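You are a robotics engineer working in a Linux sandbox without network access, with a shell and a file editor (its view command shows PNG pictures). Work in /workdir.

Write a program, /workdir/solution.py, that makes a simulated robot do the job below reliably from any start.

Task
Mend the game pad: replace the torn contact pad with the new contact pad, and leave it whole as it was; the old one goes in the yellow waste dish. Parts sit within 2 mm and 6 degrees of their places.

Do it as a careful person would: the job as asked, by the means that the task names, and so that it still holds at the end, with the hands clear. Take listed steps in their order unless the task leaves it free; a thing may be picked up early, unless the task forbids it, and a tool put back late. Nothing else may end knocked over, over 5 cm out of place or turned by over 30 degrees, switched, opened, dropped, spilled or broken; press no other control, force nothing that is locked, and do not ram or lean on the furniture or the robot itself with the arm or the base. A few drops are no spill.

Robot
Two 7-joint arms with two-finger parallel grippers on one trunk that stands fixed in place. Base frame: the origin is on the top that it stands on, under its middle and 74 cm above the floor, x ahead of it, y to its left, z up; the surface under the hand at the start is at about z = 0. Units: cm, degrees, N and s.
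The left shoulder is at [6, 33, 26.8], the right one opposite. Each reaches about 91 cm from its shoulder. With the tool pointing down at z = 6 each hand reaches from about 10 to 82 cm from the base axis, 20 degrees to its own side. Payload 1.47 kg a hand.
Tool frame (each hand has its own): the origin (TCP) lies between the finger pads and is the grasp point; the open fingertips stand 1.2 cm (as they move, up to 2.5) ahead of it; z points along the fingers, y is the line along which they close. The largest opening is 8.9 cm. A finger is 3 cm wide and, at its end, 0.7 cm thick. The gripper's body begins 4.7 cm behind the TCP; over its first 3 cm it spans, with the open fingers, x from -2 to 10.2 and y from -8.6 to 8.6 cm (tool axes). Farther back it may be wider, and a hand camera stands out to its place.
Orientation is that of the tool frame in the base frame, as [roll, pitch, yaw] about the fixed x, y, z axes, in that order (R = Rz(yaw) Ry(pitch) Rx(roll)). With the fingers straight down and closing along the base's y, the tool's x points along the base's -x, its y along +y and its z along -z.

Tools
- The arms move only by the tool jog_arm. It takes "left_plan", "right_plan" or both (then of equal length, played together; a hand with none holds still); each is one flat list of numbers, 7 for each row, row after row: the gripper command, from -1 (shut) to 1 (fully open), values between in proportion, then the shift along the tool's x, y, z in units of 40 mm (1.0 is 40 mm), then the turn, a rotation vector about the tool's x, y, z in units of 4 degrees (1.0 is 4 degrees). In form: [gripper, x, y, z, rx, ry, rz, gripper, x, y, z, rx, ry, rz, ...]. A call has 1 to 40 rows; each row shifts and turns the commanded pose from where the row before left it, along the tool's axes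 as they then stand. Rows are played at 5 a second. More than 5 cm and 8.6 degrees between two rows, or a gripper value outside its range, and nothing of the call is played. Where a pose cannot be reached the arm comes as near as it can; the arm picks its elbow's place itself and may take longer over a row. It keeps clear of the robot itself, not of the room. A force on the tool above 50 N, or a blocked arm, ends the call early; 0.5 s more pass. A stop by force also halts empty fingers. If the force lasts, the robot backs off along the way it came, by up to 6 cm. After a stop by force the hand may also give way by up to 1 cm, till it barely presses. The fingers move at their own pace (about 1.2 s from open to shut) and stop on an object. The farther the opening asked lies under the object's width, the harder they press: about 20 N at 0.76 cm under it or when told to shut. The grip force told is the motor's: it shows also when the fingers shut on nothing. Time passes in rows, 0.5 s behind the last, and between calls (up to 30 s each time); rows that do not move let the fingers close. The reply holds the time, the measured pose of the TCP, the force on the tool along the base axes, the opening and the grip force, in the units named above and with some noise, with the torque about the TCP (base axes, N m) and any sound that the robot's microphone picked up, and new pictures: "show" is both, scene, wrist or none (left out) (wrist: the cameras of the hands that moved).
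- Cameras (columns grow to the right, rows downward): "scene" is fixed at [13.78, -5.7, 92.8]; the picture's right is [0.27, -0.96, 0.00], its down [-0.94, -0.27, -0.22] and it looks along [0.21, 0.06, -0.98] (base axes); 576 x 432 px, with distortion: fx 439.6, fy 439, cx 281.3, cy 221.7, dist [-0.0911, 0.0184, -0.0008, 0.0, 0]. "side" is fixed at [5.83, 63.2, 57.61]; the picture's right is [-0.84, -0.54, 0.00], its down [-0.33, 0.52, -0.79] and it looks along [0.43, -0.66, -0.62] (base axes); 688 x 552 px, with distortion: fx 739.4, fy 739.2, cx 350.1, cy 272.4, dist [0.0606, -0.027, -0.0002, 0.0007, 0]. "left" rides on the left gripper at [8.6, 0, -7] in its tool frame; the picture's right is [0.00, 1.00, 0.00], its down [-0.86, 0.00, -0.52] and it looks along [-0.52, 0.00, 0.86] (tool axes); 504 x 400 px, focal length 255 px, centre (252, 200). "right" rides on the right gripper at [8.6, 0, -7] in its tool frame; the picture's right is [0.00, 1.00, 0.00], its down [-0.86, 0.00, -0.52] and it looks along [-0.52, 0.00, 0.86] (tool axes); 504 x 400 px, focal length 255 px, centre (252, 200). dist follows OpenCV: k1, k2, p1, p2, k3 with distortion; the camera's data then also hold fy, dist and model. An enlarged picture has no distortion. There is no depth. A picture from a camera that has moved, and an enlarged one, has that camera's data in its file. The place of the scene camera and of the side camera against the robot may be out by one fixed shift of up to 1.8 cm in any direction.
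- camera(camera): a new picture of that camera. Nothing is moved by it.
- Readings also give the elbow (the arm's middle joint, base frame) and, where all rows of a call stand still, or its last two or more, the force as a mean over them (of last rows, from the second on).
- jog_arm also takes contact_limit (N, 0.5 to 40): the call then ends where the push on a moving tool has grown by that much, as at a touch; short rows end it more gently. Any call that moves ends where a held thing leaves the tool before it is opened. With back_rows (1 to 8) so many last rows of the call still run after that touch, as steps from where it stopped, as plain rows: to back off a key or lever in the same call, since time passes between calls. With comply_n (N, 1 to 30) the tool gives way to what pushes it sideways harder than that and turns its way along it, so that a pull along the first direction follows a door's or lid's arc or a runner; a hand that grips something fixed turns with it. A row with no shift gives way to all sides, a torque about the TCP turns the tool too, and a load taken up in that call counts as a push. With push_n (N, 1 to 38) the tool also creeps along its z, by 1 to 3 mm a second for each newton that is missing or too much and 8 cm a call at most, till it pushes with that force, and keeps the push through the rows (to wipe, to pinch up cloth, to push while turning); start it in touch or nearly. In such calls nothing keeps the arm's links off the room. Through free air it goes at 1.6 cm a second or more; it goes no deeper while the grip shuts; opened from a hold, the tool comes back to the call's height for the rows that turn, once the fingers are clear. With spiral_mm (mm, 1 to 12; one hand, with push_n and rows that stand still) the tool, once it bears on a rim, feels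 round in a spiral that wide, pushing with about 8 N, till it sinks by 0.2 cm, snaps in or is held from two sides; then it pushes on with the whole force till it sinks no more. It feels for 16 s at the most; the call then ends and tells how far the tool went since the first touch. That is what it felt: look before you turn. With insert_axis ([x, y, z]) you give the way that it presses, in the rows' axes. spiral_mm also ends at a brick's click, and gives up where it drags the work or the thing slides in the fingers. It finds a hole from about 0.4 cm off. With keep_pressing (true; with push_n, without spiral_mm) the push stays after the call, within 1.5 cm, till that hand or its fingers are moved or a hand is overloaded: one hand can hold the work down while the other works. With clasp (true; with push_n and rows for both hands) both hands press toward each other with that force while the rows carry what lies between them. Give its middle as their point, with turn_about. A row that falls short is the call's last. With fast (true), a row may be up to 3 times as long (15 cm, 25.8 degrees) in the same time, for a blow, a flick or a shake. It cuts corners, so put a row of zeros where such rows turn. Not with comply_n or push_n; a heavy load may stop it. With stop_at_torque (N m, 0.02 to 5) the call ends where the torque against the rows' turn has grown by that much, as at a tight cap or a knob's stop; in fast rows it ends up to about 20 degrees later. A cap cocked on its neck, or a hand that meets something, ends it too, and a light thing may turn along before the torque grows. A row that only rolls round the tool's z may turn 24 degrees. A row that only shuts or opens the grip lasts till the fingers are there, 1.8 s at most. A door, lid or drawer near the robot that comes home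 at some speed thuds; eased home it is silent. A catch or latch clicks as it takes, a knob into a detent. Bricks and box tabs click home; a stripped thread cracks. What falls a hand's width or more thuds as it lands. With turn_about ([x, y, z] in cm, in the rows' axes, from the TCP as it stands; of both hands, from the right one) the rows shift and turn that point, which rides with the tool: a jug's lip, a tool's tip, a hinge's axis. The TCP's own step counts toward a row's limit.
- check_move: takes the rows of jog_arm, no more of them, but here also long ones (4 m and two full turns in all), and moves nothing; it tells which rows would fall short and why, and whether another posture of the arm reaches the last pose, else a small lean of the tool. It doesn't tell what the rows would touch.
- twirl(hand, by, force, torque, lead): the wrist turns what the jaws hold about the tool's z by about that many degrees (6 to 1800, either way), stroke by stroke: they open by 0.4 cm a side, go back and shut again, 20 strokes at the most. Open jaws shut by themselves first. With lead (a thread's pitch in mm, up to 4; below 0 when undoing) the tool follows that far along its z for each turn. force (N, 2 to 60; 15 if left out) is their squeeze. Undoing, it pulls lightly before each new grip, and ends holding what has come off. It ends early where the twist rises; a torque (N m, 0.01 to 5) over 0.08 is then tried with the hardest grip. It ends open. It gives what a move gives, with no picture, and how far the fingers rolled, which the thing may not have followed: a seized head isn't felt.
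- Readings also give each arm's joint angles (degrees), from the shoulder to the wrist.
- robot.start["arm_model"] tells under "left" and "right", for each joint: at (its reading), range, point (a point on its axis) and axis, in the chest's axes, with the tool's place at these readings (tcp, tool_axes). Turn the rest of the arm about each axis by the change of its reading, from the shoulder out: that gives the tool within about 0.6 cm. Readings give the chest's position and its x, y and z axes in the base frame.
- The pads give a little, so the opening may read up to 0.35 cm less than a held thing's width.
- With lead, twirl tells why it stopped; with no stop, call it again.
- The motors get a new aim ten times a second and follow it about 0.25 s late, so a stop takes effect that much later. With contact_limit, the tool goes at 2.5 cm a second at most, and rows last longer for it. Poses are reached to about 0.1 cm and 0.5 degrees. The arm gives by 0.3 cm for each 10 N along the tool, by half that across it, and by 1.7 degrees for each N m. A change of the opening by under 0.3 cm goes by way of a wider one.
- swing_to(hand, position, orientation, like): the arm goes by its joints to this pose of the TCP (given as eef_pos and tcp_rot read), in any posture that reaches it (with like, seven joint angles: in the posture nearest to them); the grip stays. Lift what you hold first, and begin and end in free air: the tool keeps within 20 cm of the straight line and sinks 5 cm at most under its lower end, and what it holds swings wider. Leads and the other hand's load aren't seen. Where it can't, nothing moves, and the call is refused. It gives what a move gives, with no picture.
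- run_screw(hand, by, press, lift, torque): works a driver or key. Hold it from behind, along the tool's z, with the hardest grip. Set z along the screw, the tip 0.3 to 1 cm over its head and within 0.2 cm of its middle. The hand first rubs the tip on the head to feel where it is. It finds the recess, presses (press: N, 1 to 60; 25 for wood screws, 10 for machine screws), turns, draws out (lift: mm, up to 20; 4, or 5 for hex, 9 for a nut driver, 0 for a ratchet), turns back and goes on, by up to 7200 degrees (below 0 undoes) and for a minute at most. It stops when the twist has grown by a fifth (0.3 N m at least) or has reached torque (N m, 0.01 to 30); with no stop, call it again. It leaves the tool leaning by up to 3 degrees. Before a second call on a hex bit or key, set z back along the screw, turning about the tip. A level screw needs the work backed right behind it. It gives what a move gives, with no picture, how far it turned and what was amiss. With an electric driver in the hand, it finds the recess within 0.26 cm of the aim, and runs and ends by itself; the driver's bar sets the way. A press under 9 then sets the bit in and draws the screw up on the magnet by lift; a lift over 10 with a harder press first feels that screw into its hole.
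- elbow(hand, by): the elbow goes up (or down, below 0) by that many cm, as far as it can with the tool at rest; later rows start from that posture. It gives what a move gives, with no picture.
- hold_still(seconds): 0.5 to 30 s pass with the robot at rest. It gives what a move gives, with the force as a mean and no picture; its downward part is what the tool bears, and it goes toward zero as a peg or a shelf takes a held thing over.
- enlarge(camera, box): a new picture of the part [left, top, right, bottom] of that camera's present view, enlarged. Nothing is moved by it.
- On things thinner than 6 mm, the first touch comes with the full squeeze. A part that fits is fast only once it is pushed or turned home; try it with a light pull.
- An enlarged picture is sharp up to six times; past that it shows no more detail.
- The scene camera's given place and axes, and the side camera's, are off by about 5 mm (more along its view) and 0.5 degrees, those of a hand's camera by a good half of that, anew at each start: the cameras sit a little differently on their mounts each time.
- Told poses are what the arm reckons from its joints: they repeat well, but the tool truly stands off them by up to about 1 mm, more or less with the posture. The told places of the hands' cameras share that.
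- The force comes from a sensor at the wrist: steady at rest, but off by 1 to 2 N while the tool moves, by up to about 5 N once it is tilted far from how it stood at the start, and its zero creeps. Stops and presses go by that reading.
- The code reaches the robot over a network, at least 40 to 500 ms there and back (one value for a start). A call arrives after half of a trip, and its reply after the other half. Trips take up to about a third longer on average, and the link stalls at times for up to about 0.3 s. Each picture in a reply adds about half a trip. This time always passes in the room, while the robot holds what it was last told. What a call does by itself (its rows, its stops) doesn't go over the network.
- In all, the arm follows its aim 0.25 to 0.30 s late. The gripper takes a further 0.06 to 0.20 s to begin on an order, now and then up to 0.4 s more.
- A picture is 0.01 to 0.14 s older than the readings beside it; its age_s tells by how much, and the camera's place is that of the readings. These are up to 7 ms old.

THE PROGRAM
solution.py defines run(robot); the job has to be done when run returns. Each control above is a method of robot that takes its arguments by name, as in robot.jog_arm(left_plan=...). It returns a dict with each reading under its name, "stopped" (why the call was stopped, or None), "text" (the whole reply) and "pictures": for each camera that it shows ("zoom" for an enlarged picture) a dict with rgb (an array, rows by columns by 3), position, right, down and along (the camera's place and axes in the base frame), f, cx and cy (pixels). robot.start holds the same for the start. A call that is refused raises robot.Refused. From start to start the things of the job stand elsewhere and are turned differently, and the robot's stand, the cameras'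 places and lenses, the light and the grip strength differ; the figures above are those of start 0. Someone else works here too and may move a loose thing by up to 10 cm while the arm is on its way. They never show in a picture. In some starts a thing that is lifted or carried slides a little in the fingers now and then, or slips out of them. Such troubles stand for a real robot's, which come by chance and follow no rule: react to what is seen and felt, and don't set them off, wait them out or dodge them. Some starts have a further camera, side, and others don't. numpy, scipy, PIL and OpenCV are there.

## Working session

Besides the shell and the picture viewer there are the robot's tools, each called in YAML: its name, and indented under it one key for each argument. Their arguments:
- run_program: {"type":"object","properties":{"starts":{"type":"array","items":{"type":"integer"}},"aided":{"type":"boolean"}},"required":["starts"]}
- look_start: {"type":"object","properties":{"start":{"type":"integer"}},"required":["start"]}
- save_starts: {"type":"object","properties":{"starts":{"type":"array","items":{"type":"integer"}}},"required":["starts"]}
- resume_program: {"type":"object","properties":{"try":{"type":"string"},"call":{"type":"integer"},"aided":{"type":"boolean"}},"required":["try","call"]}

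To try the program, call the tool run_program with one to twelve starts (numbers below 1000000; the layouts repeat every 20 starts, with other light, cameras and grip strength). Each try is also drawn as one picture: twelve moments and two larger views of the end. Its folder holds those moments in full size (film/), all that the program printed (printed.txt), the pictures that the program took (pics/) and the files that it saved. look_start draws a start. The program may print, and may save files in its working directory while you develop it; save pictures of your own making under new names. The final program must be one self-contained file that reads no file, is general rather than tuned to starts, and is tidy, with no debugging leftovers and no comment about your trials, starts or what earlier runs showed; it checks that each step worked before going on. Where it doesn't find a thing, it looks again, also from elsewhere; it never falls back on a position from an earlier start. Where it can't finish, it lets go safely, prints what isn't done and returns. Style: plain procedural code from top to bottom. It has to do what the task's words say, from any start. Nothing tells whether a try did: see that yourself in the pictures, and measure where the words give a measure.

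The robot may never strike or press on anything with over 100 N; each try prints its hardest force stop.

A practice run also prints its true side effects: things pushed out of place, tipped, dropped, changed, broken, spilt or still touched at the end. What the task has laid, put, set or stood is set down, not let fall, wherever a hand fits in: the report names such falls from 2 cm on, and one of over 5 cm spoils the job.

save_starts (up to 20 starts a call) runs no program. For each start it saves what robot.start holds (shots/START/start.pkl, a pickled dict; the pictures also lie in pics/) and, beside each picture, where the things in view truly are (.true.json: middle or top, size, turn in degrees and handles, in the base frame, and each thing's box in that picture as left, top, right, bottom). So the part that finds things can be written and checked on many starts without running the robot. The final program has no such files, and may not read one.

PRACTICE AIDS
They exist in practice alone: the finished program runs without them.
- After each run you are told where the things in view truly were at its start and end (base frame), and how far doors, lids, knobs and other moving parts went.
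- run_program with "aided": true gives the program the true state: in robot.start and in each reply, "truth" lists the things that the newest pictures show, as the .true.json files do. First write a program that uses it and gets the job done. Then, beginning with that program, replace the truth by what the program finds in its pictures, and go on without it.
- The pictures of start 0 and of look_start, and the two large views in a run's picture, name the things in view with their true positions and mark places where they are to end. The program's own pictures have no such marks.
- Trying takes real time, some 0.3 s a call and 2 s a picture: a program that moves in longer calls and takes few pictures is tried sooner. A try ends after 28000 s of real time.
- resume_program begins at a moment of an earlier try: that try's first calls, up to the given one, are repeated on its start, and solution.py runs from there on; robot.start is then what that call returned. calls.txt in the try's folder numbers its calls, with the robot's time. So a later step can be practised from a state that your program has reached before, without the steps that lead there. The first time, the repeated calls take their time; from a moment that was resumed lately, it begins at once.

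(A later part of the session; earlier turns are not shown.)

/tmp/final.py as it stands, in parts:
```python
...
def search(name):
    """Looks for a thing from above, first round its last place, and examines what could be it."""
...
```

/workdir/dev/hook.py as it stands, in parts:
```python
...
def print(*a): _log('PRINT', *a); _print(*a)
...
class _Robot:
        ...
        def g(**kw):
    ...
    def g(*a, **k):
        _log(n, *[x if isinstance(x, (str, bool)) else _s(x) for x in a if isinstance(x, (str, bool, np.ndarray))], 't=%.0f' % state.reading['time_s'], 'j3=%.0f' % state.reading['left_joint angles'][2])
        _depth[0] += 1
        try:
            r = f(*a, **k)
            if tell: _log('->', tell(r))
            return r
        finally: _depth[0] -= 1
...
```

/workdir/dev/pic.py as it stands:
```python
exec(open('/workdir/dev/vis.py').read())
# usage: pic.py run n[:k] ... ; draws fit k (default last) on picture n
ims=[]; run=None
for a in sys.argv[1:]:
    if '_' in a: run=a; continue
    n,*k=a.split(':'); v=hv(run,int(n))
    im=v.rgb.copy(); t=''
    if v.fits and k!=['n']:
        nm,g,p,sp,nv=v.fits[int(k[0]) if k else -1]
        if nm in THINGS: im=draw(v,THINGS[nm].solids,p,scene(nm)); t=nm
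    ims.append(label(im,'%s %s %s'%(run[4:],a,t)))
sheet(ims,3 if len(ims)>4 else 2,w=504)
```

run_program:
  starts: [40,41,42,43,44,45,46,47,48,49,50,51]
  aided: true

```text
start 40: the program ran to its end; ended at 475 s after 469 calls; force stops 0; side effects: none; picture: runs/030_start40/film.png
truly, at the start (base frame, cm): new contact pad middle [50.4, -9.7, 0.3], turned -86.0 degrees; game pad front shell middle [35.2, 6.0, 2.9], turned -90.0 degrees; shoulder key middle [39.1, 9.8, 3.1], turned -90.0 degrees; shoulder key middle [39.1, 2.2, 3.1], turned -90.0 degrees; game pad rear shell middle [35.2, 6.0, 3.7], turned -90.0 degrees; yellow waste dish top [30.5, -11.3, 0.4], turned 22.0 degrees; parts mat middle [37.2, 29.5, 0.6], turned -90.0 degrees; game pad leaflet middle [63.6, 6.0, 13.3], turned -90.0 degrees; waste dish middle [30.5, -11.3, 1.2], turned 22.0 degrees
truly, at the end (base frame, cm): new contact pad middle [36.9, 10.4, 2.5], turned 0.0 degrees; game pad front shell middle [35.2, 6.0, 2.9], turned -90.0 degrees; shoulder key middle [39.1, 9.8, 3.1], turned -90.0 degrees; shoulder key middle [39.1, 2.2, 3.1], turned -90.0 degrees; game pad rear shell middle [35.2, 6.0, 3.7], turned -90.0 degrees; torn contact pad middle [30.5, -11.4, 0.7], turned -158.0 degrees; yellow waste dish top [30.5, -11.3, 0.4], turned 22.0 degrees; waste dish middle [30.5, -11.3, 1.2], turned 22.0 degrees; game pad leaflet middle [63.6, 6.0, 13.3], turned -90.0 degrees; parts mat middle [37.2, 29.5, 0.6], turned -90.0 degrees
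The new contact pad is in, the game pad is closed and the torn pad lies in the dish.

start 41: the program ran to its end; ended at 604 s after 435 calls; force stops 0; side effects: none; picture: runs/030_start41/film.png
truly, at the start (base frame, cm): new contact pad middle [38.7, -6.0, 0.3], turned 156.0 degrees; game pad front shell middle [25.2, 6.0, 2.9], turned -90.0 degrees; shoulder key middle [29.1, 9.8, 3.1], turned -90.0 degrees; shoulder key middle [29.1, 2.2, 3.1], turned -90.0 degrees; game pad rear shell middle [25.2, 6.0, 3.7], turned -90.0 degrees; yellow waste dish top [22.9, -12.7, 0.4], turned -26.0 degrees; game pad leaflet middle [53.6, 6.0, 13.3], turned -90.0 degrees; waste dish middle [22.9, -12.7, 1.2], turned -26.0 degrees; parts mat middle [27.2, 29.5, 0.6], turned -90.0 degrees
truly, at the end (base frame, cm): new contact pad middle [27.0, 10.4, 2.5], turned -180.0 degrees; game pad front shell middle [25.2, 6.0, 2.9], turned -90.0 degrees; shoulder key middle [29.1, 9.8, 3.1], turned -90.0 degrees; shoulder key middle [29.1, 2.2, 3.1], turned -90.0 degrees; game pad rear shell middle [25.2, 6.0, 3.7], turned -90.0 degrees; torn contact pad middle [23.1, -12.8, 0.7], turned -116.0 degrees; yellow waste dish top [22.9, -12.7, 0.4], turned -26.0 degrees; waste dish middle [22.9, -12.7, 1.2], turned -26.0 degrees; game pad leaflet middle [53.6, 6.0, 13.3], turned -90.0 degrees; parts mat middle [27.2, 29.5, 0.6], turned -90.0 degrees
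The new contact pad is in, the game pad is closed and the torn pad lies in the dish.

start 42: the program ran to its end; ended at 455 s after 416 calls; force stops 0; side effects: none; picture: runs/030_start42/film.png
truly, at the start (base frame, cm): new contact pad middle [38.5, 0.3, 0.3], turned 86.0 degrees; game pad front shell middle [25.2, 6.0, 2.9], turned -90.0 degrees; shoulder key middle [29.1, 9.8, 3.1], turned -90.0 degrees; shoulder key middle [29.1, 2.2, 3.1], turned -90.0 degrees; game pad rear shell middle [25.2, 6.0, 3.7], turned -90.0 degrees; yellow waste dish top [23.0, -10.9, 0.4], turned -161.0 degrees; game pad leaflet middle [53.6, 6.0, 13.3], turned -90.0 degrees; parts mat middle [27.2, 29.5, 0.6], turned -90.0 degrees; waste dish middle [23.0, -10.9, 1.2], turned -161.0 degrees
truly, at the end (base frame, cm): new contact pad middle [27.0, 10.4, 2.5], turned 90.0 degrees; game pad front shell middle [25.2, 6.0, 2.9], turned -90.0 degrees; shoulder key middle [29.1, 9.8, 3.1], turned -90.0 degrees; shoulder key middle [29.1, 2.2, 3.1], turned -90.0 degrees; game pad rear shell middle [25.2, 6.0, 3.7], turned -90.0 degrees; torn contact pad middle [22.9, -11.1, 0.7], turned -161.0 degrees; yellow waste dish top [23.0, -10.9, 0.4], turned -161.0 degrees; waste dish middle [23.0, -10.9, 1.2], turned -161.0 degrees; game pad leaflet middle [53.6, 6.0, 13.3], turned -90.0 degrees; parts mat middle [27.2, 29.5, 0.6], turned -90.0 degrees
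The new contact pad is in, the game pad is closed and the torn pad lies in the dish.

start 43: the program ran to its end; ended at 574 s after 425 calls; force stops 0; side effects: none; picture: runs/030_start43/film.png
truly, at the start (base frame, cm): new contact pad middle [16.3, -5.3, 0.3], turned -12.0 degrees; game pad front shell middle [35.2, 11.0, 2.9], turned -90.0 degrees; shoulder key middle [39.1, 14.8, 3.1], turned -90.0 degrees; shoulder key middle [39.1, 7.2, 3.1], turned -90.0 degrees; game pad rear shell middle [35.2, 11.0, 3.7], turned -90.0 degrees; yellow waste dish top [31.4, -6.4, 0.4], turned -170.0 degrees; parts mat middle [37.2, 34.5, 0.6], turned -90.0 degrees; waste dish middle [31.4, -6.4, 1.2], turned -170.0 degrees; game pad leaflet middle [63.6, 11.0, 13.3], turned -90.0 degrees
truly, at the end (base frame, cm): new contact pad middle [37.0, 15.4, 2.5], turned 0.0 degrees; game pad front shell middle [35.2, 11.0, 2.9], turned -90.0 degrees; shoulder key middle [39.1, 14.8, 3.1], turned -90.0 degrees; shoulder key middle [39.1, 7.2, 3.1], turned -90.0 degrees; game pad rear shell middle [35.2, 11.0, 3.7], turned -90.0 degrees; torn contact pad middle [31.5, -6.5, 0.7], turned -81.0 degrees; yellow waste dish top [31.4, -6.4, 0.4], turned -170.0 degrees; waste dish middle [31.4, -6.4, 1.2], turned -170.0 degrees; game pad leaflet middle [63.6, 11.0, 13.3], turned -90.0 degrees; parts mat middle [37.2, 34.5, 0.6], turned -90.0 degrees
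The new contact pad is in, the game pad is closed and the torn pad lies in the dish.

start 44: the program ran to its end; ended at 436 s after 416 calls; force stops 0; side effects: none; picture: runs/030_start44/film.png
truly, at the start (base frame, cm): new contact pad middle [38.5, -4.4, 0.3], turned -9.0 degrees; game pad front shell middle [25.2, 11.0, 2.9], turned -90.0 degrees; shoulder key middle [29.1, 14.8, 3.1], turned -90.0 degrees; shoulder key middle [29.1, 7.2, 3.1], turned -90.0 degrees; game pad rear shell middle [25.2, 11.0, 3.7], turned -90.0 degrees; yellow waste dish top [23.0, -6.1, 0.4], turned -2.0 degrees; game pad leaflet middle [53.6, 11.0, 13.3], turned -90.0 degrees; parts mat middle [27.2, 34.5, 0.6], turned -90.0 degrees; waste dish middle [23.0, -6.1, 1.2], turned -2.0 degrees
truly, at the end (base frame, cm): new contact pad middle [27.0, 15.4, 2.5], turned 0.0 degrees; game pad front shell middle [25.2, 11.0, 2.9], turned -90.0 degrees; shoulder key middle [29.1, 14.8, 3.1], turned -90.0 degrees; shoulder key middle [29.1, 7.2, 3.1], turned -90.0 degrees; game pad rear shell middle [25.2, 11.0, 3.7], turned -90.0 degrees; torn contact pad middle [23.1, -6.2, 0.7], turned -92.0 degrees; yellow waste dish top [23.0, -6.1, 0.4], turned -2.0 degrees; waste dish middle [23.0, -6.1, 1.2], turned -2.0 degrees; game pad leaflet middle [53.6, 11.0, 13.3], turned -90.0 degrees; parts mat middle [27.2, 34.5, 0.6], turned -90.0 degrees
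The new contact pad is in, the game pad is closed and the torn pad lies in the dish.

start 45: the program ran to its end; ended at 894 s after 830 calls; force stops 0; side effects: none; picture: runs/030_start45/film.png
truly, at the start (base frame, cm): new contact pad middle [34.4, -3.0, 0.3], turned 31.0 degrees; game pad front shell middle [25.1, 11.0, 2.9], turned -90.0 degrees; shoulder key middle [29.1, 14.8, 3.1], turned -90.0 degrees; shoulder key middle [29.1, 7.2, 3.1], turned -90.0 degrees; game pad rear shell middle [25.1, 11.0, 3.7], turned -90.0 degrees; yellow waste dish top [27.8, -13.9, 0.4], turned 139.0 degrees; parts mat middle [27.2, 34.5, 0.6], turned -90.0 degrees; game pad leaflet middle [53.6, 11.0, 13.3], turned -90.0 degrees; waste dish middle [27.8, -13.9, 1.2], turned 139.0 degrees
truly, at the end (base frame, cm): new contact pad middle [26.9, 15.5, 2.5], turned 90.0 degrees; game pad front shell middle [25.1, 11.0, 2.9], turned -90.0 degrees; shoulder key middle [29.1, 14.8, 3.1], turned -90.0 degrees; shoulder key middle [29.1, 7.2, 3.1], turned -90.0 degrees; game pad rear shell middle [25.1, 11.0, 3.7], turned -90.0 degrees; torn contact pad middle [27.8, -13.9, 0.7], turned -131.0 degrees; yellow waste dish top [27.8, -13.9, 0.4], turned 139.0 degrees; game pad leaflet middle [53.6, 11.0, 13.3], turned -90.0 degrees; parts mat middle [27.2, 34.5, 0.6], turned -90.0 degrees; waste dish middle [27.8, -13.9, 1.2], turned 139.0 degrees
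frame: it slipped out of the fingers; trying again
board: the fingers do not hold it; trying again
A part has come loose; taking the left key off again
A part has come loose; taking the right key off again
A part has come loose; taking the left motor off again
A part has come loose; taking the right motor off again
A part has come loose; taking the frame off again
The new contact pad is in, the game pad is closed and the torn pad lies in the dish.

start 46: the program ran to its end; ended at 441 s after 417 calls; force stops 0; side effects: none; picture: runs/030_start46/film.png
truly, at the start (base frame, cm): new contact pad middle [45.7, -14.5, 0.3], turned -103.0 degrees; game pad front shell middle [35.2, 6.0, 2.9], turned -90.0 degrees; shoulder key middle [39.1, 9.8, 3.1], turned -90.0 degrees; shoulder key middle [39.1, 2.2, 3.1], turned -90.0 degrees; game pad rear shell middle [35.2, 6.0, 3.7], turned -90.0 degrees; yellow waste dish top [34.8, -13.6, 0.4], turned 83.0 degrees; waste dish middle [34.8, -13.6, 1.2], turned 83.0 degrees; parts mat middle [37.2, 29.5, 0.6], turned -90.0 degrees; game pad leaflet middle [63.6, 6.0, 13.3], turned -90.0 degrees
truly, at the end (base frame, cm): new contact pad middle [36.9, 10.4, 2.5], turned -90.0 degrees; game pad front shell middle [35.2, 6.0, 2.9], turned -90.0 degrees; shoulder key middle [39.1, 9.8, 3.1], turned -90.0 degrees; shoulder key middle [39.1, 2.2, 3.1], turned -90.0 degrees; game pad rear shell middle [35.2, 6.0, 3.7], turned -90.0 degrees; torn contact pad middle [34.9, -13.8, 0.7], turned -97.0 degrees; yellow waste dish top [34.8, -13.6, 0.4], turned 83.0 degrees; waste dish middle [34.8, -13.6, 1.2], turned 83.0 degrees; game pad leaflet middle [63.6, 6.0, 13.3], turned -90.0 degrees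; parts mat middle [37.2, 29.5, 0.6], turned -90.0 degrees
The new contact pad is in, the game pad is closed and the torn pad lies in the dish.

start 47: the program ran to its end; ended at 463 s after 438 calls; force stops 0; side effects: none; picture: runs/030_start47/film.png
truly, at the start (base frame, cm): new contact pad middle [44.5, -16.1, 0.3], turned 135.0 degrees; game pad front shell middle [30.2, 1.0, 2.9], turned -90.0 degrees; shoulder key middle [34.1, 4.8, 3.1], turned -90.0 degrees; shoulder key middle [34.2, -2.8, 3.1], turned -90.0 degrees; game pad rear shell middle [30.2, 1.0, 3.7], turned -90.0 degrees; yellow waste dish top [26.7, -15.8, 0.4], turned -149.0 degrees; parts mat middle [32.2, 24.5, 0.6], turned -90.0 degrees; game pad leaflet middle [58.6, 1.0, 13.3], turned -90.0 degrees; waste dish middle [26.7, -15.8, 1.2], turned -149.0 degrees
truly, at the end (base frame, cm): new contact pad middle [31.9, 5.5, 2.5], turned -180.0 degrees; game pad front shell middle [30.2, 1.0, 2.9], turned -90.0 degrees; shoulder key middle [34.1, 4.8, 3.1], turned -90.0 degrees; shoulder key middle [34.2, -2.8, 3.1], turned -90.0 degrees; game pad rear shell middle [30.2, 1.0, 3.7], turned -90.0 degrees; torn contact pad middle [26.7, -15.9, 0.7], turned -148.0 degrees; yellow waste dish top [26.7, -15.8, 0.4], turned -149.0 degrees; waste dish middle [26.7, -15.8, 1.2], turned -149.0 degrees; game pad leaflet middle [58.6, 1.0, 13.3], turned -90.0 degrees; parts mat middle [32.2, 24.5, 0.6], turned -90.0 degrees
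cell: it is not between the fingers; trying again
The new contact pad is in, the game pad is closed and the torn pad lies in the dish.

start 48: the program ran to its end; ended at 644 s after 434 calls; force stops 0; side effects: none; picture: runs/030_start48/film.png
truly, at the start (base frame, cm): new contact pad middle [34.5, -4.9, 0.3], turned 127.0 degrees; game pad front shell middle [30.2, 11.0, 2.9], turned -90.0 degrees; shoulder key middle [34.1, 14.8, 3.1], turned -90.0 degrees; shoulder key middle [34.1, 7.2, 3.1], turned -90.0 degrees; game pad rear shell middle [30.2, 11.0, 3.7], turned -90.0 degrees; yellow waste dish top [26.7, -18.0, 0.4], turned -90.0 degrees; parts mat middle [32.2, 34.5, 0.6], turned -90.0 degrees; game pad leaflet middle [58.6, 11.0, 13.3], turned -90.0 degrees; waste dish middle [26.7, -18.0, 1.2], turned -90.0 degrees
truly, at the end (base frame, cm): new contact pad middle [32.0, 15.4, 2.5], turned -180.0 degrees; game pad front shell middle [30.2, 11.0, 2.9], turned -90.0 degrees; shoulder key middle [34.1, 14.8, 3.1], turned -90.0 degrees; shoulder key middle [34.1, 7.2, 3.1], turned -90.0 degrees; game pad rear shell middle [30.2, 11.0, 3.7], turned -90.0 degrees; torn contact pad middle [26.9, -18.2, 0.7], turned -90.0 degrees; yellow waste dish top [26.7, -18.0, 0.4], turned -90.0 degrees; game pad leaflet middle [58.6, 11.0, 13.3], turned -90.0 degrees; parts mat middle [32.2, 34.5, 0.6], turned -90.0 degrees; waste dish middle [26.7, -18.0, 1.2], turned -90.0 degrees
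right motor: it is not between the fingers; trying again
The new contact pad is in, the game pad is closed and the torn pad lies in the dish.

start 49: the program ran to its end; ended at 478 s after 440 calls; force stops 0; side effects: none; picture: runs/030_start49/film.png
truly, at the start (base frame, cm): new contact pad middle [26.8, -17.3, 0.3], turned 91.0 degrees; game pad front shell middle [30.2, 6.0, 2.9], turned -90.0 degrees; shoulder key middle [34.1, 9.8, 3.1], turned -90.0 degrees; shoulder key middle [34.1, 2.2, 3.1], turned -90.0 degrees; game pad rear shell middle [30.2, 6.0, 3.7], turned -90.0 degrees; yellow waste dish top [39.7, -16.1, 0.4], turned -61.0 degrees; game pad leaflet middle [58.6, 6.0, 13.3], turned -90.0 degrees; parts mat middle [32.2, 29.5, 0.6], turned -90.0 degrees; waste dish middle [39.7, -16.1, 1.2], turned -61.0 degrees
truly, at the end (base frame, cm): new contact pad middle [32.0, 10.4, 2.5], turned 90.0 degrees; game pad front shell middle [30.2, 6.0, 2.9], turned -90.0 degrees; shoulder key middle [34.1, 9.8, 3.1], turned -90.0 degrees; shoulder key middle [34.1, 2.2, 3.1], turned -90.0 degrees; game pad rear shell middle [30.2, 6.0, 3.7], turned -90.0 degrees; torn contact pad middle [39.6, -16.3, 0.7], turned -151.0 degrees; yellow waste dish top [39.7, -16.1, 0.4], turned -61.0 degrees; game pad leaflet middle [58.6, 6.0, 13.3], turned -90.0 degrees; waste dish middle [39.7, -16.1, 1.2], turned -61.0 degrees; parts mat middle [32.2, 29.5, 0.6], turned -90.0 degrees
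The new contact pad is in, the game pad is closed and the torn pad lies in the dish.

start 50: the program ran to its end; ended at 452 s after 441 calls; force stops 0; side effects: none; picture: runs/030_start50/film.png
truly, at the start (base frame, cm): new contact pad middle [36.0, 6.0, 0.3], turned 80.0 degrees; game pad front shell middle [25.2, 6.0, 2.9], turned -90.0 degrees; shoulder key middle [29.1, 9.8, 3.1], turned -90.0 degrees; shoulder key middle [29.1, 2.2, 3.1], turned -90.0 degrees; game pad rear shell middle [25.2, 6.0, 3.7], turned -90.0 degrees; yellow waste dish top [29.2, -15.0, 0.4], turned -56.0 degrees; game pad leaflet middle [53.6, 6.0, 13.3], turned -90.0 degrees; parts mat middle [27.2, 29.5, 0.6], turned -90.0 degrees; waste dish middle [29.2, -15.0, 1.2], turned -56.0 degrees
truly, at the end (base frame, cm): new contact pad middle [26.9, 10.4, 2.5], turned 90.0 degrees; game pad front shell middle [25.2, 6.0, 2.9], turned -90.0 degrees; shoulder key middle [29.1, 9.8, 3.1], turned -90.0 degrees; shoulder key middle [29.1, 2.2, 3.1], turned -90.0 degrees; game pad rear shell middle [25.2, 6.0, 3.7], turned -90.0 degrees; torn contact pad middle [29.2, -15.1, 0.7], turned -146.0 degrees; yellow waste dish top [29.2, -15.0, 0.4], turned -56.0 degrees; waste dish middle [29.2, -15.0, 1.2], turned -56.0 degrees; game pad leaflet middle [53.6, 6.0, 13.3], turned -90.0 degrees; parts mat middle [27.2, 29.5, 0.6], turned -90.0 degrees
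The new contact pad is in, the game pad is closed and the torn pad lies in the dish.

start 51: the program ran to its end; ended at 520 s after 458 calls; force stops 0; side effects: none; picture: runs/030_start51/film.png
truly, at the start (base frame, cm): new contact pad middle [35.2, 1.8, 0.3], turned 164.0 degrees; game pad front shell middle [25.2, 6.0, 2.9], turned -90.0 degrees; shoulder key middle [29.1, 9.8, 3.1], turned -90.0 degrees; shoulder key middle [29.1, 2.2, 3.1], turned -90.0 degrees; game pad rear shell middle [25.2, 6.0, 3.7], turned -90.0 degrees; yellow waste dish top [22.9, -14.8, 0.4], turned 121.0 degrees; game pad leaflet middle [53.6, 6.0, 13.3], turned -90.0 degrees; parts mat middle [27.2, 29.5, 0.6], turned -90.0 degrees; waste dish middle [22.9, -14.8, 1.2], turned 121.0 degrees
truly, at the end (base frame, cm): new contact pad middle [27.0, 10.4, 2.5], turned -180.0 degrees; game pad front shell middle [25.2, 6.0, 2.9], turned -90.0 degrees; shoulder key middle [29.1, 9.8, 3.1], turned -90.0 degrees; shoulder key middle [29.1, 2.2, 3.1], turned -90.0 degrees; game pad rear shell middle [25.2, 6.0, 3.7], turned -90.0 degrees; torn contact pad middle [22.9, -15.0, 0.7], turned -149.0 degrees; yellow waste dish top [22.9, -14.8, 0.4], turned 121.0 degrees; waste dish middle [22.9, -14.8, 1.2], turned 121.0 degrees; game pad leaflet middle [53.6, 6.0, 13.3], turned -90.0 degrees; parts mat middle [27.2, 29.5, 0.6], turned -90.0 degrees
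right motor: it is not between the fingers; trying again
The new contact pad is in, the game pad is closed and the torn pad lies in the dish.
```

```bash
cd /workdir; python dev/sum.py 030
```

```text
030_start40 OK | low v029 right key share 0.46  | left key: 1.37 1.35 1.38 1.34 1.36 1.33 1.36 1.36 1.39 1.35 1.35 FAIL | END t=476 cpu=21
030_start41 OK | right key: .42 .42 .03S  | left key: .40 .41 .03S  | rear shell: .81 .78 .01S  | END t=604 cpu=21
030_start42 OK | low v034 left motor share 0.39  | END t=455 cpu=21
030_start43 OK | low v093 left key share 0.32  | cell: -.03 +-.04 .05 +.04 -.03 +-.06S  | END t=574 cpu=21
030_start44 OK | low v024 left key share 0.36  | END t=436 cpu=22
030_start45 OK | slid frame aside v045 0.05 max 0.11 at 0.35 | frame: it slipped out of the fingers; trying again | SEARCH frame t=196 j3=-8 | board: .90 .88 1.20 1.39 .95 .44 .89 1.13 1.38 1.37 .40 FAIL | board: the fingers do not hold it; trying again | SEARCH board t=373 j3=-132 | board: .71 .86 1.00 1.22 .55 .69 1.07 1.22 1.00 1.22 .03 +.03  | low v115 right key share 0.30  | low v120 left key share 0.31  | left key: 1.33 .43 .41 ~P .13 +.01 .14 +.02S  | A part has come loose; taking the left key off again | A part has come loose; taking the right key off again | A part has come loose; taking the left motor off again | low v135 left motor share 0.39  | A part has come loose; taking the right motor off again | low v140 right motor share 0.38  | A part has come loose; taking the frame off again | low v170 left key share 0.30  | left key: .38 .42 .13 +.00S  | END t=894 cpu=32
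030_start46 OK | low v039 right motor share 0.39  | END t=441 cpu=21
030_start47 OK | low v034 left motor share 0.34  | low v039 right motor share 0.36  | board: .49 -.01 +-.01  | low v097 cell share 0.00  | cell: it is not between the fingers; trying again | SEARCH cell t=405 j3=-29 | END t=463 cpu=22
030_start48 OK | low v029 right key share 0.41  | low v077 right motor share 0.11  | right motor: it is not between the fingers; trying again | SEARCH right motor t=447 j3=6 | END t=644 cpu=23
030_start49 OK | cell: .08 +-.04 .15 +.07 .00 +-.03 .10 +-.03 .13 +-.01S  | rear shell: .79 .86 .03S  | END t=478 cpu=21
030_start50 OK | slid rear shell aside v015 0.27 max 0.37 at 0.40 | SEARCH rear shell t=72 j3=-39 | slid left key aside v027 0.12 max 0.89 at 0.25 | SEARCH left key t=119 j3=-12 | left key: .49 .49 .21 +.08S  | rear shell: .43 -.02S  | END t=452 cpu=24
030_start51 OK | frame: .10 +.03S ~P FAIL | low v081 right motor share 0.08  | right motor: it is not between the fingers; trying again | SEARCH right motor t=360 j3=-37 | rear shell: .44 .38 .03S  | END t=520 cpu=22
```

```bash
cd /workdir; awk '/bring left key aside/,/bring right key aside/' runs/030_start40/log.txt | cut -c1-140 | head -14; awk '/bring left key seat/,/bring cell seat/' runs/030_start40/log.txt | cut -c1-140 | grep -v "touch 3 STOP" | head -50
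```

```text
bring left key aside t=94 j3=-30
  fit v022 left key share 0.98 (39.10 9.81 2.20 y0.2 t0.0) [0.07 -0.01 0.00 | 0.0 0.0 0.1]  
  pick left key False t=97 j3=-18
    move t=101 touch 4 ok off 0.00 -0.01 -0.03 F [0.0, 0.4, -0.1] o 3.08  
    fit v023 left key share 0.99 (39.09 9.81 2.20 y0.1 t0.0) [-0.00 0.00 0.00 | 0.0 0.0 -0.1]  
    fit v024 left key share 0.99 (39.07 9.81 2.23 y0.3 t0.2) [-0.01 -0.01 -0.00 | -0.0 -0.0 0.3]  
    -> False o=2.39 g=27 F=[0.0, 0.2, 0.2] tool (41.00 9.80 5.17 y-0.0 t0.3)
  lay_aside t=103 j3=-22
    carry (44.50 12.50 -0.00 y0.1 t0.0) t=103 j3=-22
      move t=105 touch None ok off 0.05 -0.00 0.02 F [0.0, 0.2, -0.1] o 2.39 HEARD: POP 
      kept_in_hand t=105 j3=-23
        like v025 0.85 max 0.85 at 0.00
        -> True
      -> True
bring left key seat t=360 j3=-23
  fit v091 left key share 0.90 (44.50 12.49 -0.00 y0.2 t0.0) [-0.01 0.01 -0.00 | 0.0 0.0 -0.0]  
  pick left key True t=362 j3=-26
    move t=366 touch 4 ok off 0.02 0.05 -0.01 F [-0.7, 0.4, 0.0] o 3.68  
    fit v092 left key share 0.93 (44.52 12.50 -0.00 y0.3 t0.0) [0.02 0.01 -0.00 | 0.0 0.0 0.0]  
    fit v093 left key share 0.61 (44.81 12.56 0.02 y0.8 t0.2) [0.27 0.00 0.00 | 0.0 -0.0 0.2]  
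    -> True o=2.39 g=27 F=[-0.7, 0.2, 0.2] tool (46.45 12.55 3.02 y0.6 t0.3)
  carry (39.09 9.81 2.20 y0.1 t0.0) t=368 j3=-26
    kept_in_hand t=371 j3=-25
      like v094 0.82 max 0.82 at 0.00
      -> True
    -> True
  insert t=372 j3=-25
    -> False
  lay_aside t=405 j3=-23
    carry (44.50 12.50 -0.00 y0.1 t0.0) t=405 j3=-23
      kept_in_hand t=407 j3=-24
        like v095 0.84 max 0.84 at 0.00
        -> True
      -> True
  fit v096 left key share 0.90 (44.20 12.50 -0.00 y-0.1 t0.0) [-0.30 0.00 0.00 | 0.0 0.0 -0.2]  
  pick left key True t=414 j3=-22
    move t=418 touch 4 ok off -0.01 0.08 0.04 F [-0.2, 0.5, 0.3] o 3.68  
    fit v097 left key share 0.95 (44.22 12.49 -0.00 y0.0 t0.0) [0.02 -0.01 -0.00 | 0.0 0.0 0.1]  
    fit v098 left key share 0.91 (44.19 12.54 0.04 y0.0 t0.0) [-0.04 -0.01 -0.00 | -0.0 -0.0 0.2]  
    -> True o=2.39 g=28 F=[-0.1, 0.4, 0.4] tool (46.09 12.56 3.05 y-0.2 t0.1)
  carry (39.09 9.81 2.20 y0.1 t0.0) t=421 j3=-19
    kept_in_hand t=423 j3=-18
      like v099 0.81 max 0.81 at 0.00
      -> True
    -> True
  insert t=424 j3=-18
    -> True
  fit v100 left key share 0.99 (39.10 9.79 2.20 y0.4 t0.0) [0.01 -0.02 0.00 | 0.0 0.0 0.3]  
bring cell seat t=431 j3=-17
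```

```bash
cd /workdir; awk '/bring board aside/,/bring torn pad/' runs/030_start45/log.txt | cut -c1-140 | head -14; awk '/bring board seat/,/bring frame seat/' runs/030_start45/log.txt | cut -c1-140 | grep -v "LOW" | head -90
```

```text
bring board aside t=229 j3=-76
  fit v053 board share 0.82 (26.85 11.06 2.90 y0.3 t0.0) [-0.09 0.05 0.00 | 0.0 0.0 0.1]  
  pick board False t=231 j3=-78
    move t=235 touch 4 ok off 0.01 -0.01 -0.01 F [0.5, 0.2, 0.4] o 4.24  
    fit v054 board share 0.75 (26.84 11.08 2.90 y0.2 t0.0) [-0.01 0.02 0.00 | 0.0 0.0 -0.1]  
    fit v055 board share 0.86 (26.84 11.06 2.94 y0.2 t0.1) [-0.04 -0.07 -0.00 | -0.0 0.0 -0.0]  
    -> False o=3.60 g=22 F=[2.4, 0.4, 0.1] tool (26.94 11.05 5.11 y90.2 t0.1)
  lay_aside t=236 j3=-84
    carry (28.33 34.52 1.20 y0.2 t0.0) t=236 j3=-84
      kept_in_hand t=240 j3=-76
        like v056 0.81 max 0.81 at 0.00
        -> True
      -> True
    move t=244 touch 3 STOP off 0.01 -0.00 0.62 F [-0.3, 0.1, 0.8] o 3.6  
bring board seat t=311 j3=-116
  fit v072 board share 0.75 (28.30 34.46 1.20 y0.3 t0.0) [0.00 -0.09 0.00 | 0.0 0.0 0.0]  
  pick board True t=314 j3=-134
    move t=319 touch 4 ok off -0.03 -0.02 0.04 F [0.3, 0.6, 0.0] o 4.92  
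    fit v073 board share 0.77 (28.29 34.51 1.20 y0.2 t0.0) [-0.01 0.05 0.00 | 0.0 0.0 -0.1]  
    fit v074 board share 0.84 (28.22 34.51 1.24 y0.5 t0.3) [-0.04 -0.06 -0.00 | -0.0 0.0 0.1]  
    -> True o=3.60 g=22 F=[0.0, 0.3, 0.3] tool (28.28 34.44 3.46 y90.3 t0.4)
  carry (26.84 11.08 2.90 y0.2 t0.0) t=322 j3=-125
    kept_in_hand t=325 j3=-104
      like v075 0.31 max 0.32 at 0.35
      -> True
    -> True
  insert t=326 j3=-104
    move t=328 touch 3 STOP off 0.00 -0.05 1.35 F [0.7, -0.3, -0.5] o 3.6  
    move t=332 touch 3 STOP off -0.04 -0.03 1.33 F [0.8, -2.3, -0.5] o 3.6  
    move t=335 touch 3 STOP off 0.07 0.01 1.65 F [0.3, -1.6, -0.2] o 3.6  
    move t=338 touch 3 STOP off 0.03 0.00 1.84 F [0.3, 0.6, -0.3] o 3.6  
    move t=342 touch 3 STOP off 0.04 -0.02 1.40 F [0.6, 0.0, -0.2] o 3.6  
    move t=346 touch 3 STOP off -0.05 -0.08 0.89 F [0.1, -0.9, -0.4] o 3.6  
    move t=349 touch 3 STOP off 0.22 -0.04 1.34 F [2.9, -1.0, -1.4] o 3.6  
    move t=352 touch 3 STOP off -0.13 -0.21 1.58 F [1.0, -3.1, -0.2] o 3.6  
    move t=356 touch 3 STOP off 0.02 0.09 1.83 F [-0.3, 0.0, 0.1] o 3.6  
    move t=359 touch 3 STOP off 0.00 0.05 1.82 F [0.3, 0.5, 0.0] o 3.6  
    move t=364 touch 3 STOP off -0.02 0.03 0.85 F [-0.1, 0.1, 0.5] o 3.6  
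    -> False
  lay_aside t=364 j3=-100
    carry (28.33 34.52 1.20 y0.2 t0.0) t=364 j3=-100
      kept_in_hand t=367 j3=-132
        like v076 0.35 max 0.35 at 0.00
        -> True
      -> True
    move t=370 touch 3 STOP off 0.06 -0.06 1.06 F [-0.3, 0.3, 0.3] o 2.76  
  PRINT board: the fingers do not hold it; trying again
  search board t=373 j3=-132
    fit v077 board share 0.64 (27.92 34.52 1.20 y-1.0 t0.0) [-0.46 0.05 0.00 | 0.0 0.0 -0.8]  
    fit v079 board share 0.71 (27.92 34.49 1.17 y-0.9 t0.1) [-0.05 -0.40 -0.03 | 0.1 -0.0 -0.9]  
    fit v079 board share 0.71 (27.92 34.49 1.17 y-0.9 t0.1) [-0.00 0.00 -0.00 | -0.0 -0.0 -0.0]  
    fit v079 board share 0.71 (27.93 34.48 1.20 y-0.9 t0.0) [0.01 -0.01 0.00 | 0.0 0.0 0.0]  
  pick board True t=383 j3=-122
    move t=393 touch 4 ok off 0.06 0.02 -0.00 F [0.2, 0.7, 0.1] o 4.96  
    fit v080 board share 0.75 (27.93 34.44 1.20 y-0.9 t0.0) [-0.00 -0.04 0.00 | 0.0 0.0 -0.0]  
    fit v081 board share 0.79 (27.94 34.50 1.25 y-0.8 t0.1) [-0.04 0.00 -0.00 | -0.0 0.0 0.0]  
    -> True o=3.60 g=23 F=[-0.3, 0.3, 0.1] tool (28.00 34.51 3.41 y89.1 t0.2)
  carry (26.84 11.08 2.90 y0.2 t0.0) t=395 j3=-103
    kept_in_hand t=398 j3=-100
      like v082 0.92 max 0.92 at 0.00
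      -> True
    -> True
  insert t=399 j3=-100
    move t=402 touch 3 STOP off 0.03 -0.08 1.16 F [-0.1, -0.7, -0.9] o 3.6  
    move t=405 touch 3 STOP off -0.05 -0.08 1.31 F [-0.4, -1.3, -0.7] o 3.6  
    move t=408 touch 3 STOP off 0.06 -0.02 1.45 F [1.5, -1.5, -0.5] o 3.6  
    move t=411 touch 3 STOP off 0.04 -0.04 1.67 F [0.0, 0.5, 0.1] o 3.6  
    move t=416 touch 3 STOP off 0.02 -0.02 1.00 F [1.2, 0.6, -0.4] o 3.6  
    move t=419 touch 3 STOP off -0.11 -0.07 1.14 F [-0.1, -1.5, -0.6] o 3.6  
    move t=422 touch 3 STOP off 0.13 -0.01 1.52 F [0.7, -0.6, -0.1] o 3.6  
    move t=425 touch 3 STOP off -0.01 0.06 1.67 F [-0.1, 0.5, 0.6] o 3.6  
    move t=429 touch 3 STOP off 0.11 -0.04 1.45 F [0.4, 0.6, -0.2] o 3.6  
    move t=433 touch 3 STOP off -0.04 0.03 1.67 F [0.3, 0.4, 0.3] o 3.6  
    move t=438 touch 3 STOP off -0.05 0.00 0.48 F [-0.3, 0.5, 0.5] o 3.6  
    move t=439 touch 8 STOP off -0.02 0.02 0.68 F [-0.1, 1.0, 0.9] o 3.6  
    -> True
  fit v083 board share 0.77 (26.90 10.95 2.90 y0.2 t0.0) [0.06 -0.13 0.00 | 0.0 0.0 0.0]  
bring frame seat t=444 j3=-103
```

```bash
cd /workdir; cat > dev/ins.py <<'E'
import sys,glob,re,numpy as np
# per insertion: tries, posture at take-out and at put-back, measured seat after vs. recorded, in-hand corrections
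likes=[]
for d in sorted(sum([glob.glob('/workdir/runs/%s*'%a) for a in sys.argv[2:]],[])):
    L=[l.strip() for l in open(d+'/log.txt')]; j0={}; cur=None; first={}
    for i,s in enumerate(L):
        if s.startswith('bring'): cur=re.sub(r' (aside|seat|dish) t=.*','',s[6:])
        if s.startswith('pick'): j0.setdefault(cur,s.split('j3=')[1])
        if s.startswith('-> ') and ' o=' in s: hand=L[i-1]; first.setdefault(cur,hand)
        if s.startswith('like'): likes.append(float(s.split()[2]))
        if s.startswith('insert'):
            k=i+1; n=0
            while not L[k].startswith('->'): n+='touch 3' in L[k]; k+=1
            br=lambda t:re.search(r'\[(.*?) \|',t)[1] if '[' in t else ''
            if n>=int(sys.argv[1]): print(d[-11:],'%-11s'%cur,n,L[k][3:4],'j3',j0[cur],s.split('j3=')[1],'| hand0',br(first[cur]),'| hand',re.search(r'share (\S+)',hand)[1],br(hand),'| after',br(L[k+1]))
print(np.round(np.sort(likes)[:24],2))
E
python dev/ins.py 2 030
```

```text
030_start40 left key    11 F j3 -18 -25 | hand0 -0.01 -0.01 -0.00 | hand 0.61 0.27 0.00 0.00 | after 
030_start41 right key   3 T j3 -6 -14 | hand0 -0.08 0.07 -0.00 | hand 0.92 -0.03 0.06 0.00 | after -0.03 0.01 0.00
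030_start41 left key    3 T j3 -12 -15 | hand0 -0.09 0.06 -0.00 | hand 0.95 -0.02 0.06 -0.00 | after -0.03 -0.02 0.00
030_start41 rear shell  3 T j3 -5 -3 | hand0 -0.08 -0.05 -0.00 | hand 0.91 -0.08 -0.01 -0.00 | after 0.00 0.01 0.00
030_start43 cell        3 T j3 12 17 | hand0 -0.01 -0.04 0.00 | hand 0.99 -0.01 -0.01 0.00 | after -0.03 -0.01 0.00
030_start45 board       11 F j3 -78 -104 | hand0 -0.04 -0.07 -0.00 | hand 0.84 -0.04 -0.06 -0.00 | after 
030_start45 board       11 T j3 -78 -100 | hand0 -0.04 -0.07 -0.00 | hand 0.79 -0.04 0.00 -0.00 | after 0.06 -0.13 0.00
030_start45 left key    5 T j3 -34 -70 | hand0 -0.03 0.04 -0.00 | hand 0.31 0.06 0.04 0.00 | after -0.03 -0.00 0.00
030_start45 left key    3 T j3 -34 -69 | hand0 -0.03 0.04 -0.00 | hand 0.30 0.10 0.04 0.00 | after 0.01 0.01 0.00
030_start47 board       2 T j3 -19 -38 | hand0 -0.01 0.02 -0.00 | hand 0.84 0.00 0.03 0.00 | after 0.03 -0.10 0.00
030_start49 cell        5 T j3 0 -16 | hand0 -0.04 0.01 0.00 | hand 0.99 -0.05 0.06 0.00 | after -0.01 -0.04 0.00
030_start49 rear shell  3 T j3 -4 -9 | hand0 -0.05 0.10 0.00 | hand 0.93 -0.07 0.04 0.00 | after 0.02 0.00 0.00
030_start50 left key    3 T j3 -6 -4 | hand0 0.02 0.02 0.00 | hand 0.92 -0.01 0.02 -0.00 | after -0.03 -0.01 0.00
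030_start50 rear shell  2 T j3 -12 9 | hand0 -0.03 -0.00 -0.00 | hand 0.94 -0.05 0.04 -0.00 | after -0.03 -0.04 0.00
030_start51 rear shell  3 T j3 -24 -22 | hand0 -0.09 -0.03 0.00 | hand 0.94 -0.11 -0.01 0.00 | after 0.01 -0.01 0.00
[0.05 0.12 0.27 0.31 0.35 0.45 0.45 0.46 0.47 0.47 0.48 0.49 0.49 0.5
 0.53 0.55 0.57 0.57 0.59 0.6  0.6  0.6  0.62 0.63]
```

```bash
cd /workdir; for s in 41 51; do awk '/bring rear shell aside/,/lay_aside/' runs/030_start$s/log.txt | cut -c1-125 | grep -v "^bring\|lay_as"; awk '/bring rear shell seat/,/END/' runs/030_start$s/log.txt | cut -c1-125 | grep "fit\|move\|tool"; echo; done;  awk '/bring left key aside/,/lay_aside/' runs/030_start41/log.txt | cut -c1-125 | grep -v "^bring\|lay_as"; awk '/bring left key seat/,/bring cell/' runs/030_start41/log.txt | cut -c1-125 | grep "fit\|move\|tool"
```

```text
  fit v012 rear shell share 0.91 (27.00 6.02 2.60 y0.4 t0.0) [0.02 -0.04 0.00 | 0.0 0.0 0.1]  
  pick rear shell False t=69 j3=-5
    move t=75 touch 4 ok off -0.01 -0.00 -0.05 F [0.0, -0.2, -0.1] o 6.47  
    fit v013 rear shell share 0.80 (26.98 6.04 2.60 y0.4 t0.0) [-0.03 0.02 0.00 | 0.0 0.0 -0.0]  
    fit v014 rear shell share 0.79 (26.97 6.02 2.65 y0.6 t0.3) [-0.08 -0.05 -0.00 | -0.0 -0.0 0.3]  
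    -> False o=5.01 g=25 F=[-0.1, 0.2, 0.4] tool (27.00 6.03 5.44 y90.3 t0.4)
  fit v101 rear shell share 0.97 (38.54 29.58 0.40 y-0.0 t0.0) [-0.01 -0.02 -0.00 | 0.0 0.0 0.0]  
    move t=573 touch 4 ok off 0.01 -0.00 -0.01 F [0.2, -0.3, -0.1] o 7.12  
    fit v102 rear shell share 0.88 (38.56 29.55 0.40 y-0.1 t0.0) [0.02 -0.04 -0.00 | 0.0 -0.0 -0.1]  
    fit v103 rear shell share 0.91 (38.54 29.54 0.44 y0.4 t0.0) [-0.08 -0.01 -0.00 | -0.0 -0.0 0.4]  
    -> True o=5.01 g=25 F=[0.4, 0.1, -0.2] tool (38.56 29.58 3.28 y90.1 t0.2)
    move t=585 touch 3 STOP off 0.02 0.02 1.26 F [0.1, -0.3, -0.5] o 5.01  
    move t=590 touch 3 STOP off -0.04 -0.02 1.23 F [0.2, 0.1, 0.8] o 5.01  
    move t=595 touch 3 STOP off 0.03 -0.07 0.46 F [0.0, -1.4, -1.5] o 5.01 HEARD: SNAP 
  fit v105 rear shell share 0.96 (26.98 6.05 2.60 y0.5 t0.0) [0.00 0.01 0.00 | 0.0 0.0 0.1]  

  fit v012 rear shell share 0.95 (27.00 6.01 2.60 y0.4 t0.0) [-0.02 -0.02 0.00 | 0.0 0.0 0.1]  
  pick rear shell False t=60 j3=-24
    move t=65 touch 4 ok off 0.04 -0.01 -0.02 F [0.1, 0.0, 0.0] o 6.47  
    fit v013 rear shell share 0.90 (26.99 6.02 2.60 y0.3 t0.0) [-0.01 0.01 0.00 | 0.0 0.0 -0.1]  
    fit v014 rear shell share 0.81 (27.01 6.01 2.59 y0.3 t0.1) [-0.09 -0.03 0.00 | -0.0 0.0 -0.1]  
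    -> False o=4.99 g=27 F=[0.7, -0.1, -0.1] tool (27.02 6.03 5.44 y90.4 t0.3)
  fit v109 rear shell share 0.96 (38.62 29.50 0.40 y0.5 t0.0) [0.03 -0.05 0.00 | 0.0 0.0 0.1]  
    move t=496 touch 4 ok off -0.02 -0.04 -0.08 F [-0.3, 0.1, 0.0] o 7.07  
    fit v110 rear shell share 0.95 (38.59 29.55 0.40 y0.5 t0.0) [-0.02 0.05 0.00 | 0.0 0.0 0.0]  
    fit v111 rear shell share 0.94 (38.54 29.55 0.39 y0.6 t0.2) [-0.11 -0.01 0.00 | -0.0 -0.0 0.0]  
    -> True o=4.99 g=28 F=[-0.4, 0.3, -0.1] tool (38.60 29.46 3.18 y90.6 t0.1)
    move t=506 touch 3 STOP off 0.08 0.04 0.89 F [-0.6, 0.1, -0.7] o 4.99  
    move t=509 touch 3 STOP off -0.08 0.03 0.83 F [-0.8, 0.1, -0.5] o 4.99  
    move t=513 touch 3 STOP off 0.02 0.01 0.48 F [-0.5, 1.8, -1.4] o 4.99 HEARD: SNAP 
  fit v113 rear shell share 0.91 (27.00 6.01 2.60 y0.6 t0.0) [0.01 -0.01 0.00 | 0.0 0.0 0.3]  

  fit v022 left key share 0.98 (29.15 9.84 2.20 y0.3 t0.0) [0.08 -0.03 0.00 | 0.0 0.0 0.1]  
  pick left key False t=122 j3=-12
    move t=128 touch 4 ok off -0.03 -0.02 -0.09 F [-0.2, -0.1, 0.1] o 3.12  
    fit v023 left key share 0.99 (29.16 9.87 2.20 y0.3 t0.0) [0.01 0.03 0.00 | 0.0 0.0 -0.1]  
    fit v024 left key share 0.99 (29.11 9.87 2.27 y0.2 t0.1) [-0.09 0.06 -0.00 | -0.0 -0.0 0.1]  
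    -> False o=2.41 g=21 F=[0.1, 0.0, 0.2] tool (31.03 9.83 5.12 y0.2 t0.4)
  fit v091 left key share 0.92 (34.50 12.51 -0.00 y0.3 t0.0) [-0.01 -0.01 0.00 | -0.0 -0.0 -0.1]  
    move t=508 touch 4 ok off 0.03 -0.02 0.00 F [0.1, -0.2, 0.0] o 3.72  
    fit v092 left key share 0.93 (34.53 12.54 -0.00 y0.3 t0.0) [0.02 0.02 0.00 | -0.0 -0.0 0.0]  
    fit v093 left key share 0.95 (34.50 12.53 0.04 y0.3 t0.0) [-0.02 0.06 -0.00 | -0.0 -0.0 0.2]  
    -> True o=2.41 g=22 F=[0.1, -0.1, 0.1] tool (36.42 12.50 3.00 y0.2 t0.1)
    move t=518 touch 3 STOP off 0.06 -0.03 0.85 F [0.3, -0.1, 0.6] o 2.41  
    move t=522 touch 3 STOP off -0.03 -0.04 0.86 F [0.3, -0.1, 0.4] o 2.41  
    move t=527 touch 3 STOP off 0.09 -0.00 0.48 F [0.5, -0.2, 0.2] o 2.41 HEARD: SNAP 
  fit v095 left key share 0.98 (29.13 9.85 2.20 y0.4 t0.0) [-0.03 -0.02 0.00 | 0.0 0.0 0.2]  
```

```bash
cd /workdir; cat > /tmp/h.py <<'E'
import sys,glob,re,numpy as np,collections
D=collections.defaultdict(list)
for d in sorted(glob.glob('/workdir/runs/030*')+glob.glob('/workdir/runs/029*')):
    L=[l.strip() for l in open(d+'/log.txt')]
    for i,s in enumerate(L):
        if s.startswith('bring'): cur=re.sub(r' t=.*','',s[6:]).replace('left ','').replace('right ','')
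        if s.startswith('-> ') and ' o=' in s:
            P=lambda t:np.array(re.search(r'\((\S+) (\S+) (\S+) y(\S+) t(\S+)\)',t).groups(),float)
            a,b,t=P(L[i-2]),P(L[i-1]),P(s); y=np.radians(t[3]); sh=float(re.search(r'share (\S+)',L[i-1])[1]); sh0=float(re.search(r'share (\S+)',L[i-2])[1])
            if a[4]>2: continue
            dx=-(b[:2]-a[:2])@[np.cos(y),np.sin(y)]; dy=(b[:2]-a[:2])@[-np.sin(y),np.cos(y)]
            D[cur].append((b[2]-a[2],dx,dy,sh,sh0))
for k,v in D.items():
    v=np.array(v); g=v[(abs(v[:,1])<.2)&(v[:,3]>.45)]; k1,k0=np.polyfit(g[:,0],g[:,1],1)
    print('%-17s n=%2d dz %.3f+-%.3f dx %.3f+-%.3f slope %.2f icpt %.3f res %.3f dy %.3f+-%.3f  low:%s out:%s'%(k,len(v),g[:,0].mean(),g[:,0].std(),g[:,1].mean(),g[:,1].std(),k1,k0,(g[:,1]-k1*g[:,0]).std(),g[:,2].mean(),g[:,2].std(),(v[:,3]<.6).sum(),v[abs(v[:,1])>=.2][:,[1,3]].round(2).tolist()))
E
python /tmp/h.py
```

```text
Traceback (most recent call last):
  File "/tmp/h.py", line 9, in <module>
    a,b,t=P(L[i-2]),P(L[i-1]),P(s); y=np.radians(t[3]); sh=float(re.search(r'share (\S+)',L[i-1])[1]); sh0=float(re.search(r'share (\S+)',L[i-2])[1])
          ~^^^^^^^^
  File "/tmp/h.py", line 8, in <lambda>
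    P=lambda t:np.array(re.search(r'\((\S+) (\S+) (\S+) y(\S+) t(\S+)\)',t).groups(),float)
                        ^^^^^^^^^^^^^^^^^^^^^^^^^^^^^^^^^^^^^^^^^^^^^^^^^^^^^^^^^^
AttributeError: 'NoneType' object has no attribute 'groups'
```

```bash
cd /workdir; sed -i "s/if s.startswith('-> ') and ' o=' in s:/if s.startswith('-> ') and ' o=' in s and L[i-2][:3]=='fit':/" /tmp/h.py; python /tmp/h.py
```

```text
rear shell aside  n=17 dz 0.024+-0.036 dx 0.014+-0.031 slope 0.59 icpt -0.000 res 0.023 dy 0.000+-0.015  low:0 out:[]
cell aside        n=14 dz 0.019+-0.039 dx 0.021+-0.040 slope 0.98 icpt 0.002 res 0.012 dy -0.013+-0.008  low:0 out:[]
key aside         n=26 dz 0.008+-0.045 dx -0.008+-0.039 slope 0.56 icpt -0.012 res 0.030 dy 0.002+-0.010  low:2 out:[[-0.27, 0.36]]
motor aside       n=21 dz -0.003+-0.017 dx -0.001+-0.016 slope 0.77 icpt 0.001 res 0.010 dy 0.001+-0.013  low:5 out:[]
frame aside       n=16 dz 0.006+-0.020 dx 0.005+-0.017 slope 0.60 icpt 0.002 res 0.013 dy -0.003+-0.028  low:0 out:[]
board aside       n=14 dz 0.018+-0.019 dx 0.012+-0.020 slope 0.54 icpt 0.002 res 0.017 dy 0.005+-0.026  low:0 out:[]
torn pad dish     n=13 dz 0.020+-0.039 dx 0.011+-0.032 slope 0.75 icpt -0.004 res 0.013 dy -0.008+-0.037  low:0 out:[]
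new pad seat      n=13 dz -0.001+-0.032 dx -0.006+-0.029 slope 0.81 icpt -0.005 res 0.012 dy 0.009+-0.045  low:0 out:[]
board seat        n=15 dz 0.000+-0.037 dx -0.021+-0.027 slope 0.45 icpt -0.021 res 0.021 dy -0.013+-0.037  low:0 out:[]
frame seat        n=16 dz 0.011+-0.039 dx -0.003+-0.029 slope 0.48 icpt -0.008 res 0.022 dy 0.014+-0.047  low:0 out:[]
motor seat        n=28 dz 0.006+-0.024 dx -0.015+-0.054 slope 0.70 icpt -0.019 res 0.051 dy 0.011+-0.038  low:4 out:[]
key seat          n=29 dz 0.010+-0.028 dx 0.013+-0.021 slope 0.69 icpt 0.007 res 0.007 dy 0.032+-0.040  low:4 out:[[-0.29, 0.61]]
cell seat         n=13 dz 0.009+-0.031 dx 0.005+-0.033 slope 0.84 icpt -0.002 res 0.020 dy 0.018+-0.044  low:0 out:[]
rear shell seat   n=13 dz 0.005+-0.023 dx 0.001+-0.032 slope 0.72 icpt -0.003 res 0.027 dy 0.030+-0.031  low:0 out:[]
```

```bash
cd /workdir; grep -h "v029\|v028" runs/030_start40/log.txt; grep -h "v034\|v033" runs/030_start42/log.txt; grep -h "v09[23]" runs/030_start43/log.txt;  python dev/pic.py 030_start40 29 93 030_start42 34 030_start43 93
```

```text
    fit v028 right key share 0.99 (39.10 2.19 2.20 y0.2 t0.0) [-0.01 -0.01 0.00 | 0.0 0.0 -0.0]  
    fit v029 right key share 0.46 (39.22 2.19 2.24 y0.3 t0.1) [0.12 -0.00 0.00 | 0.0 0.0 0.1]  LOW
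    fit v033 left motor share 0.81 (23.04 11.34 2.20 y0.6 t0.0) [0.02 0.02 0.00 | 0.0 0.0 0.3]  
    fit v034 left motor share 0.39 (23.16 11.36 2.22 y0.7 t0.0) [0.09 0.06 0.00 | -0.0 0.0 0.3]  LOW
    fit v092 left key share 0.87 (44.56 17.49 -0.00 y0.0 t0.0) [0.05 0.01 0.00 | 0.0 0.0 0.1]  
    fit v093 left key share 0.32 (44.62 17.44 0.05 y-0.3 t0.7) [0.07 0.01 0.00 | 0.0 -0.0 -0.0]  LOW
```

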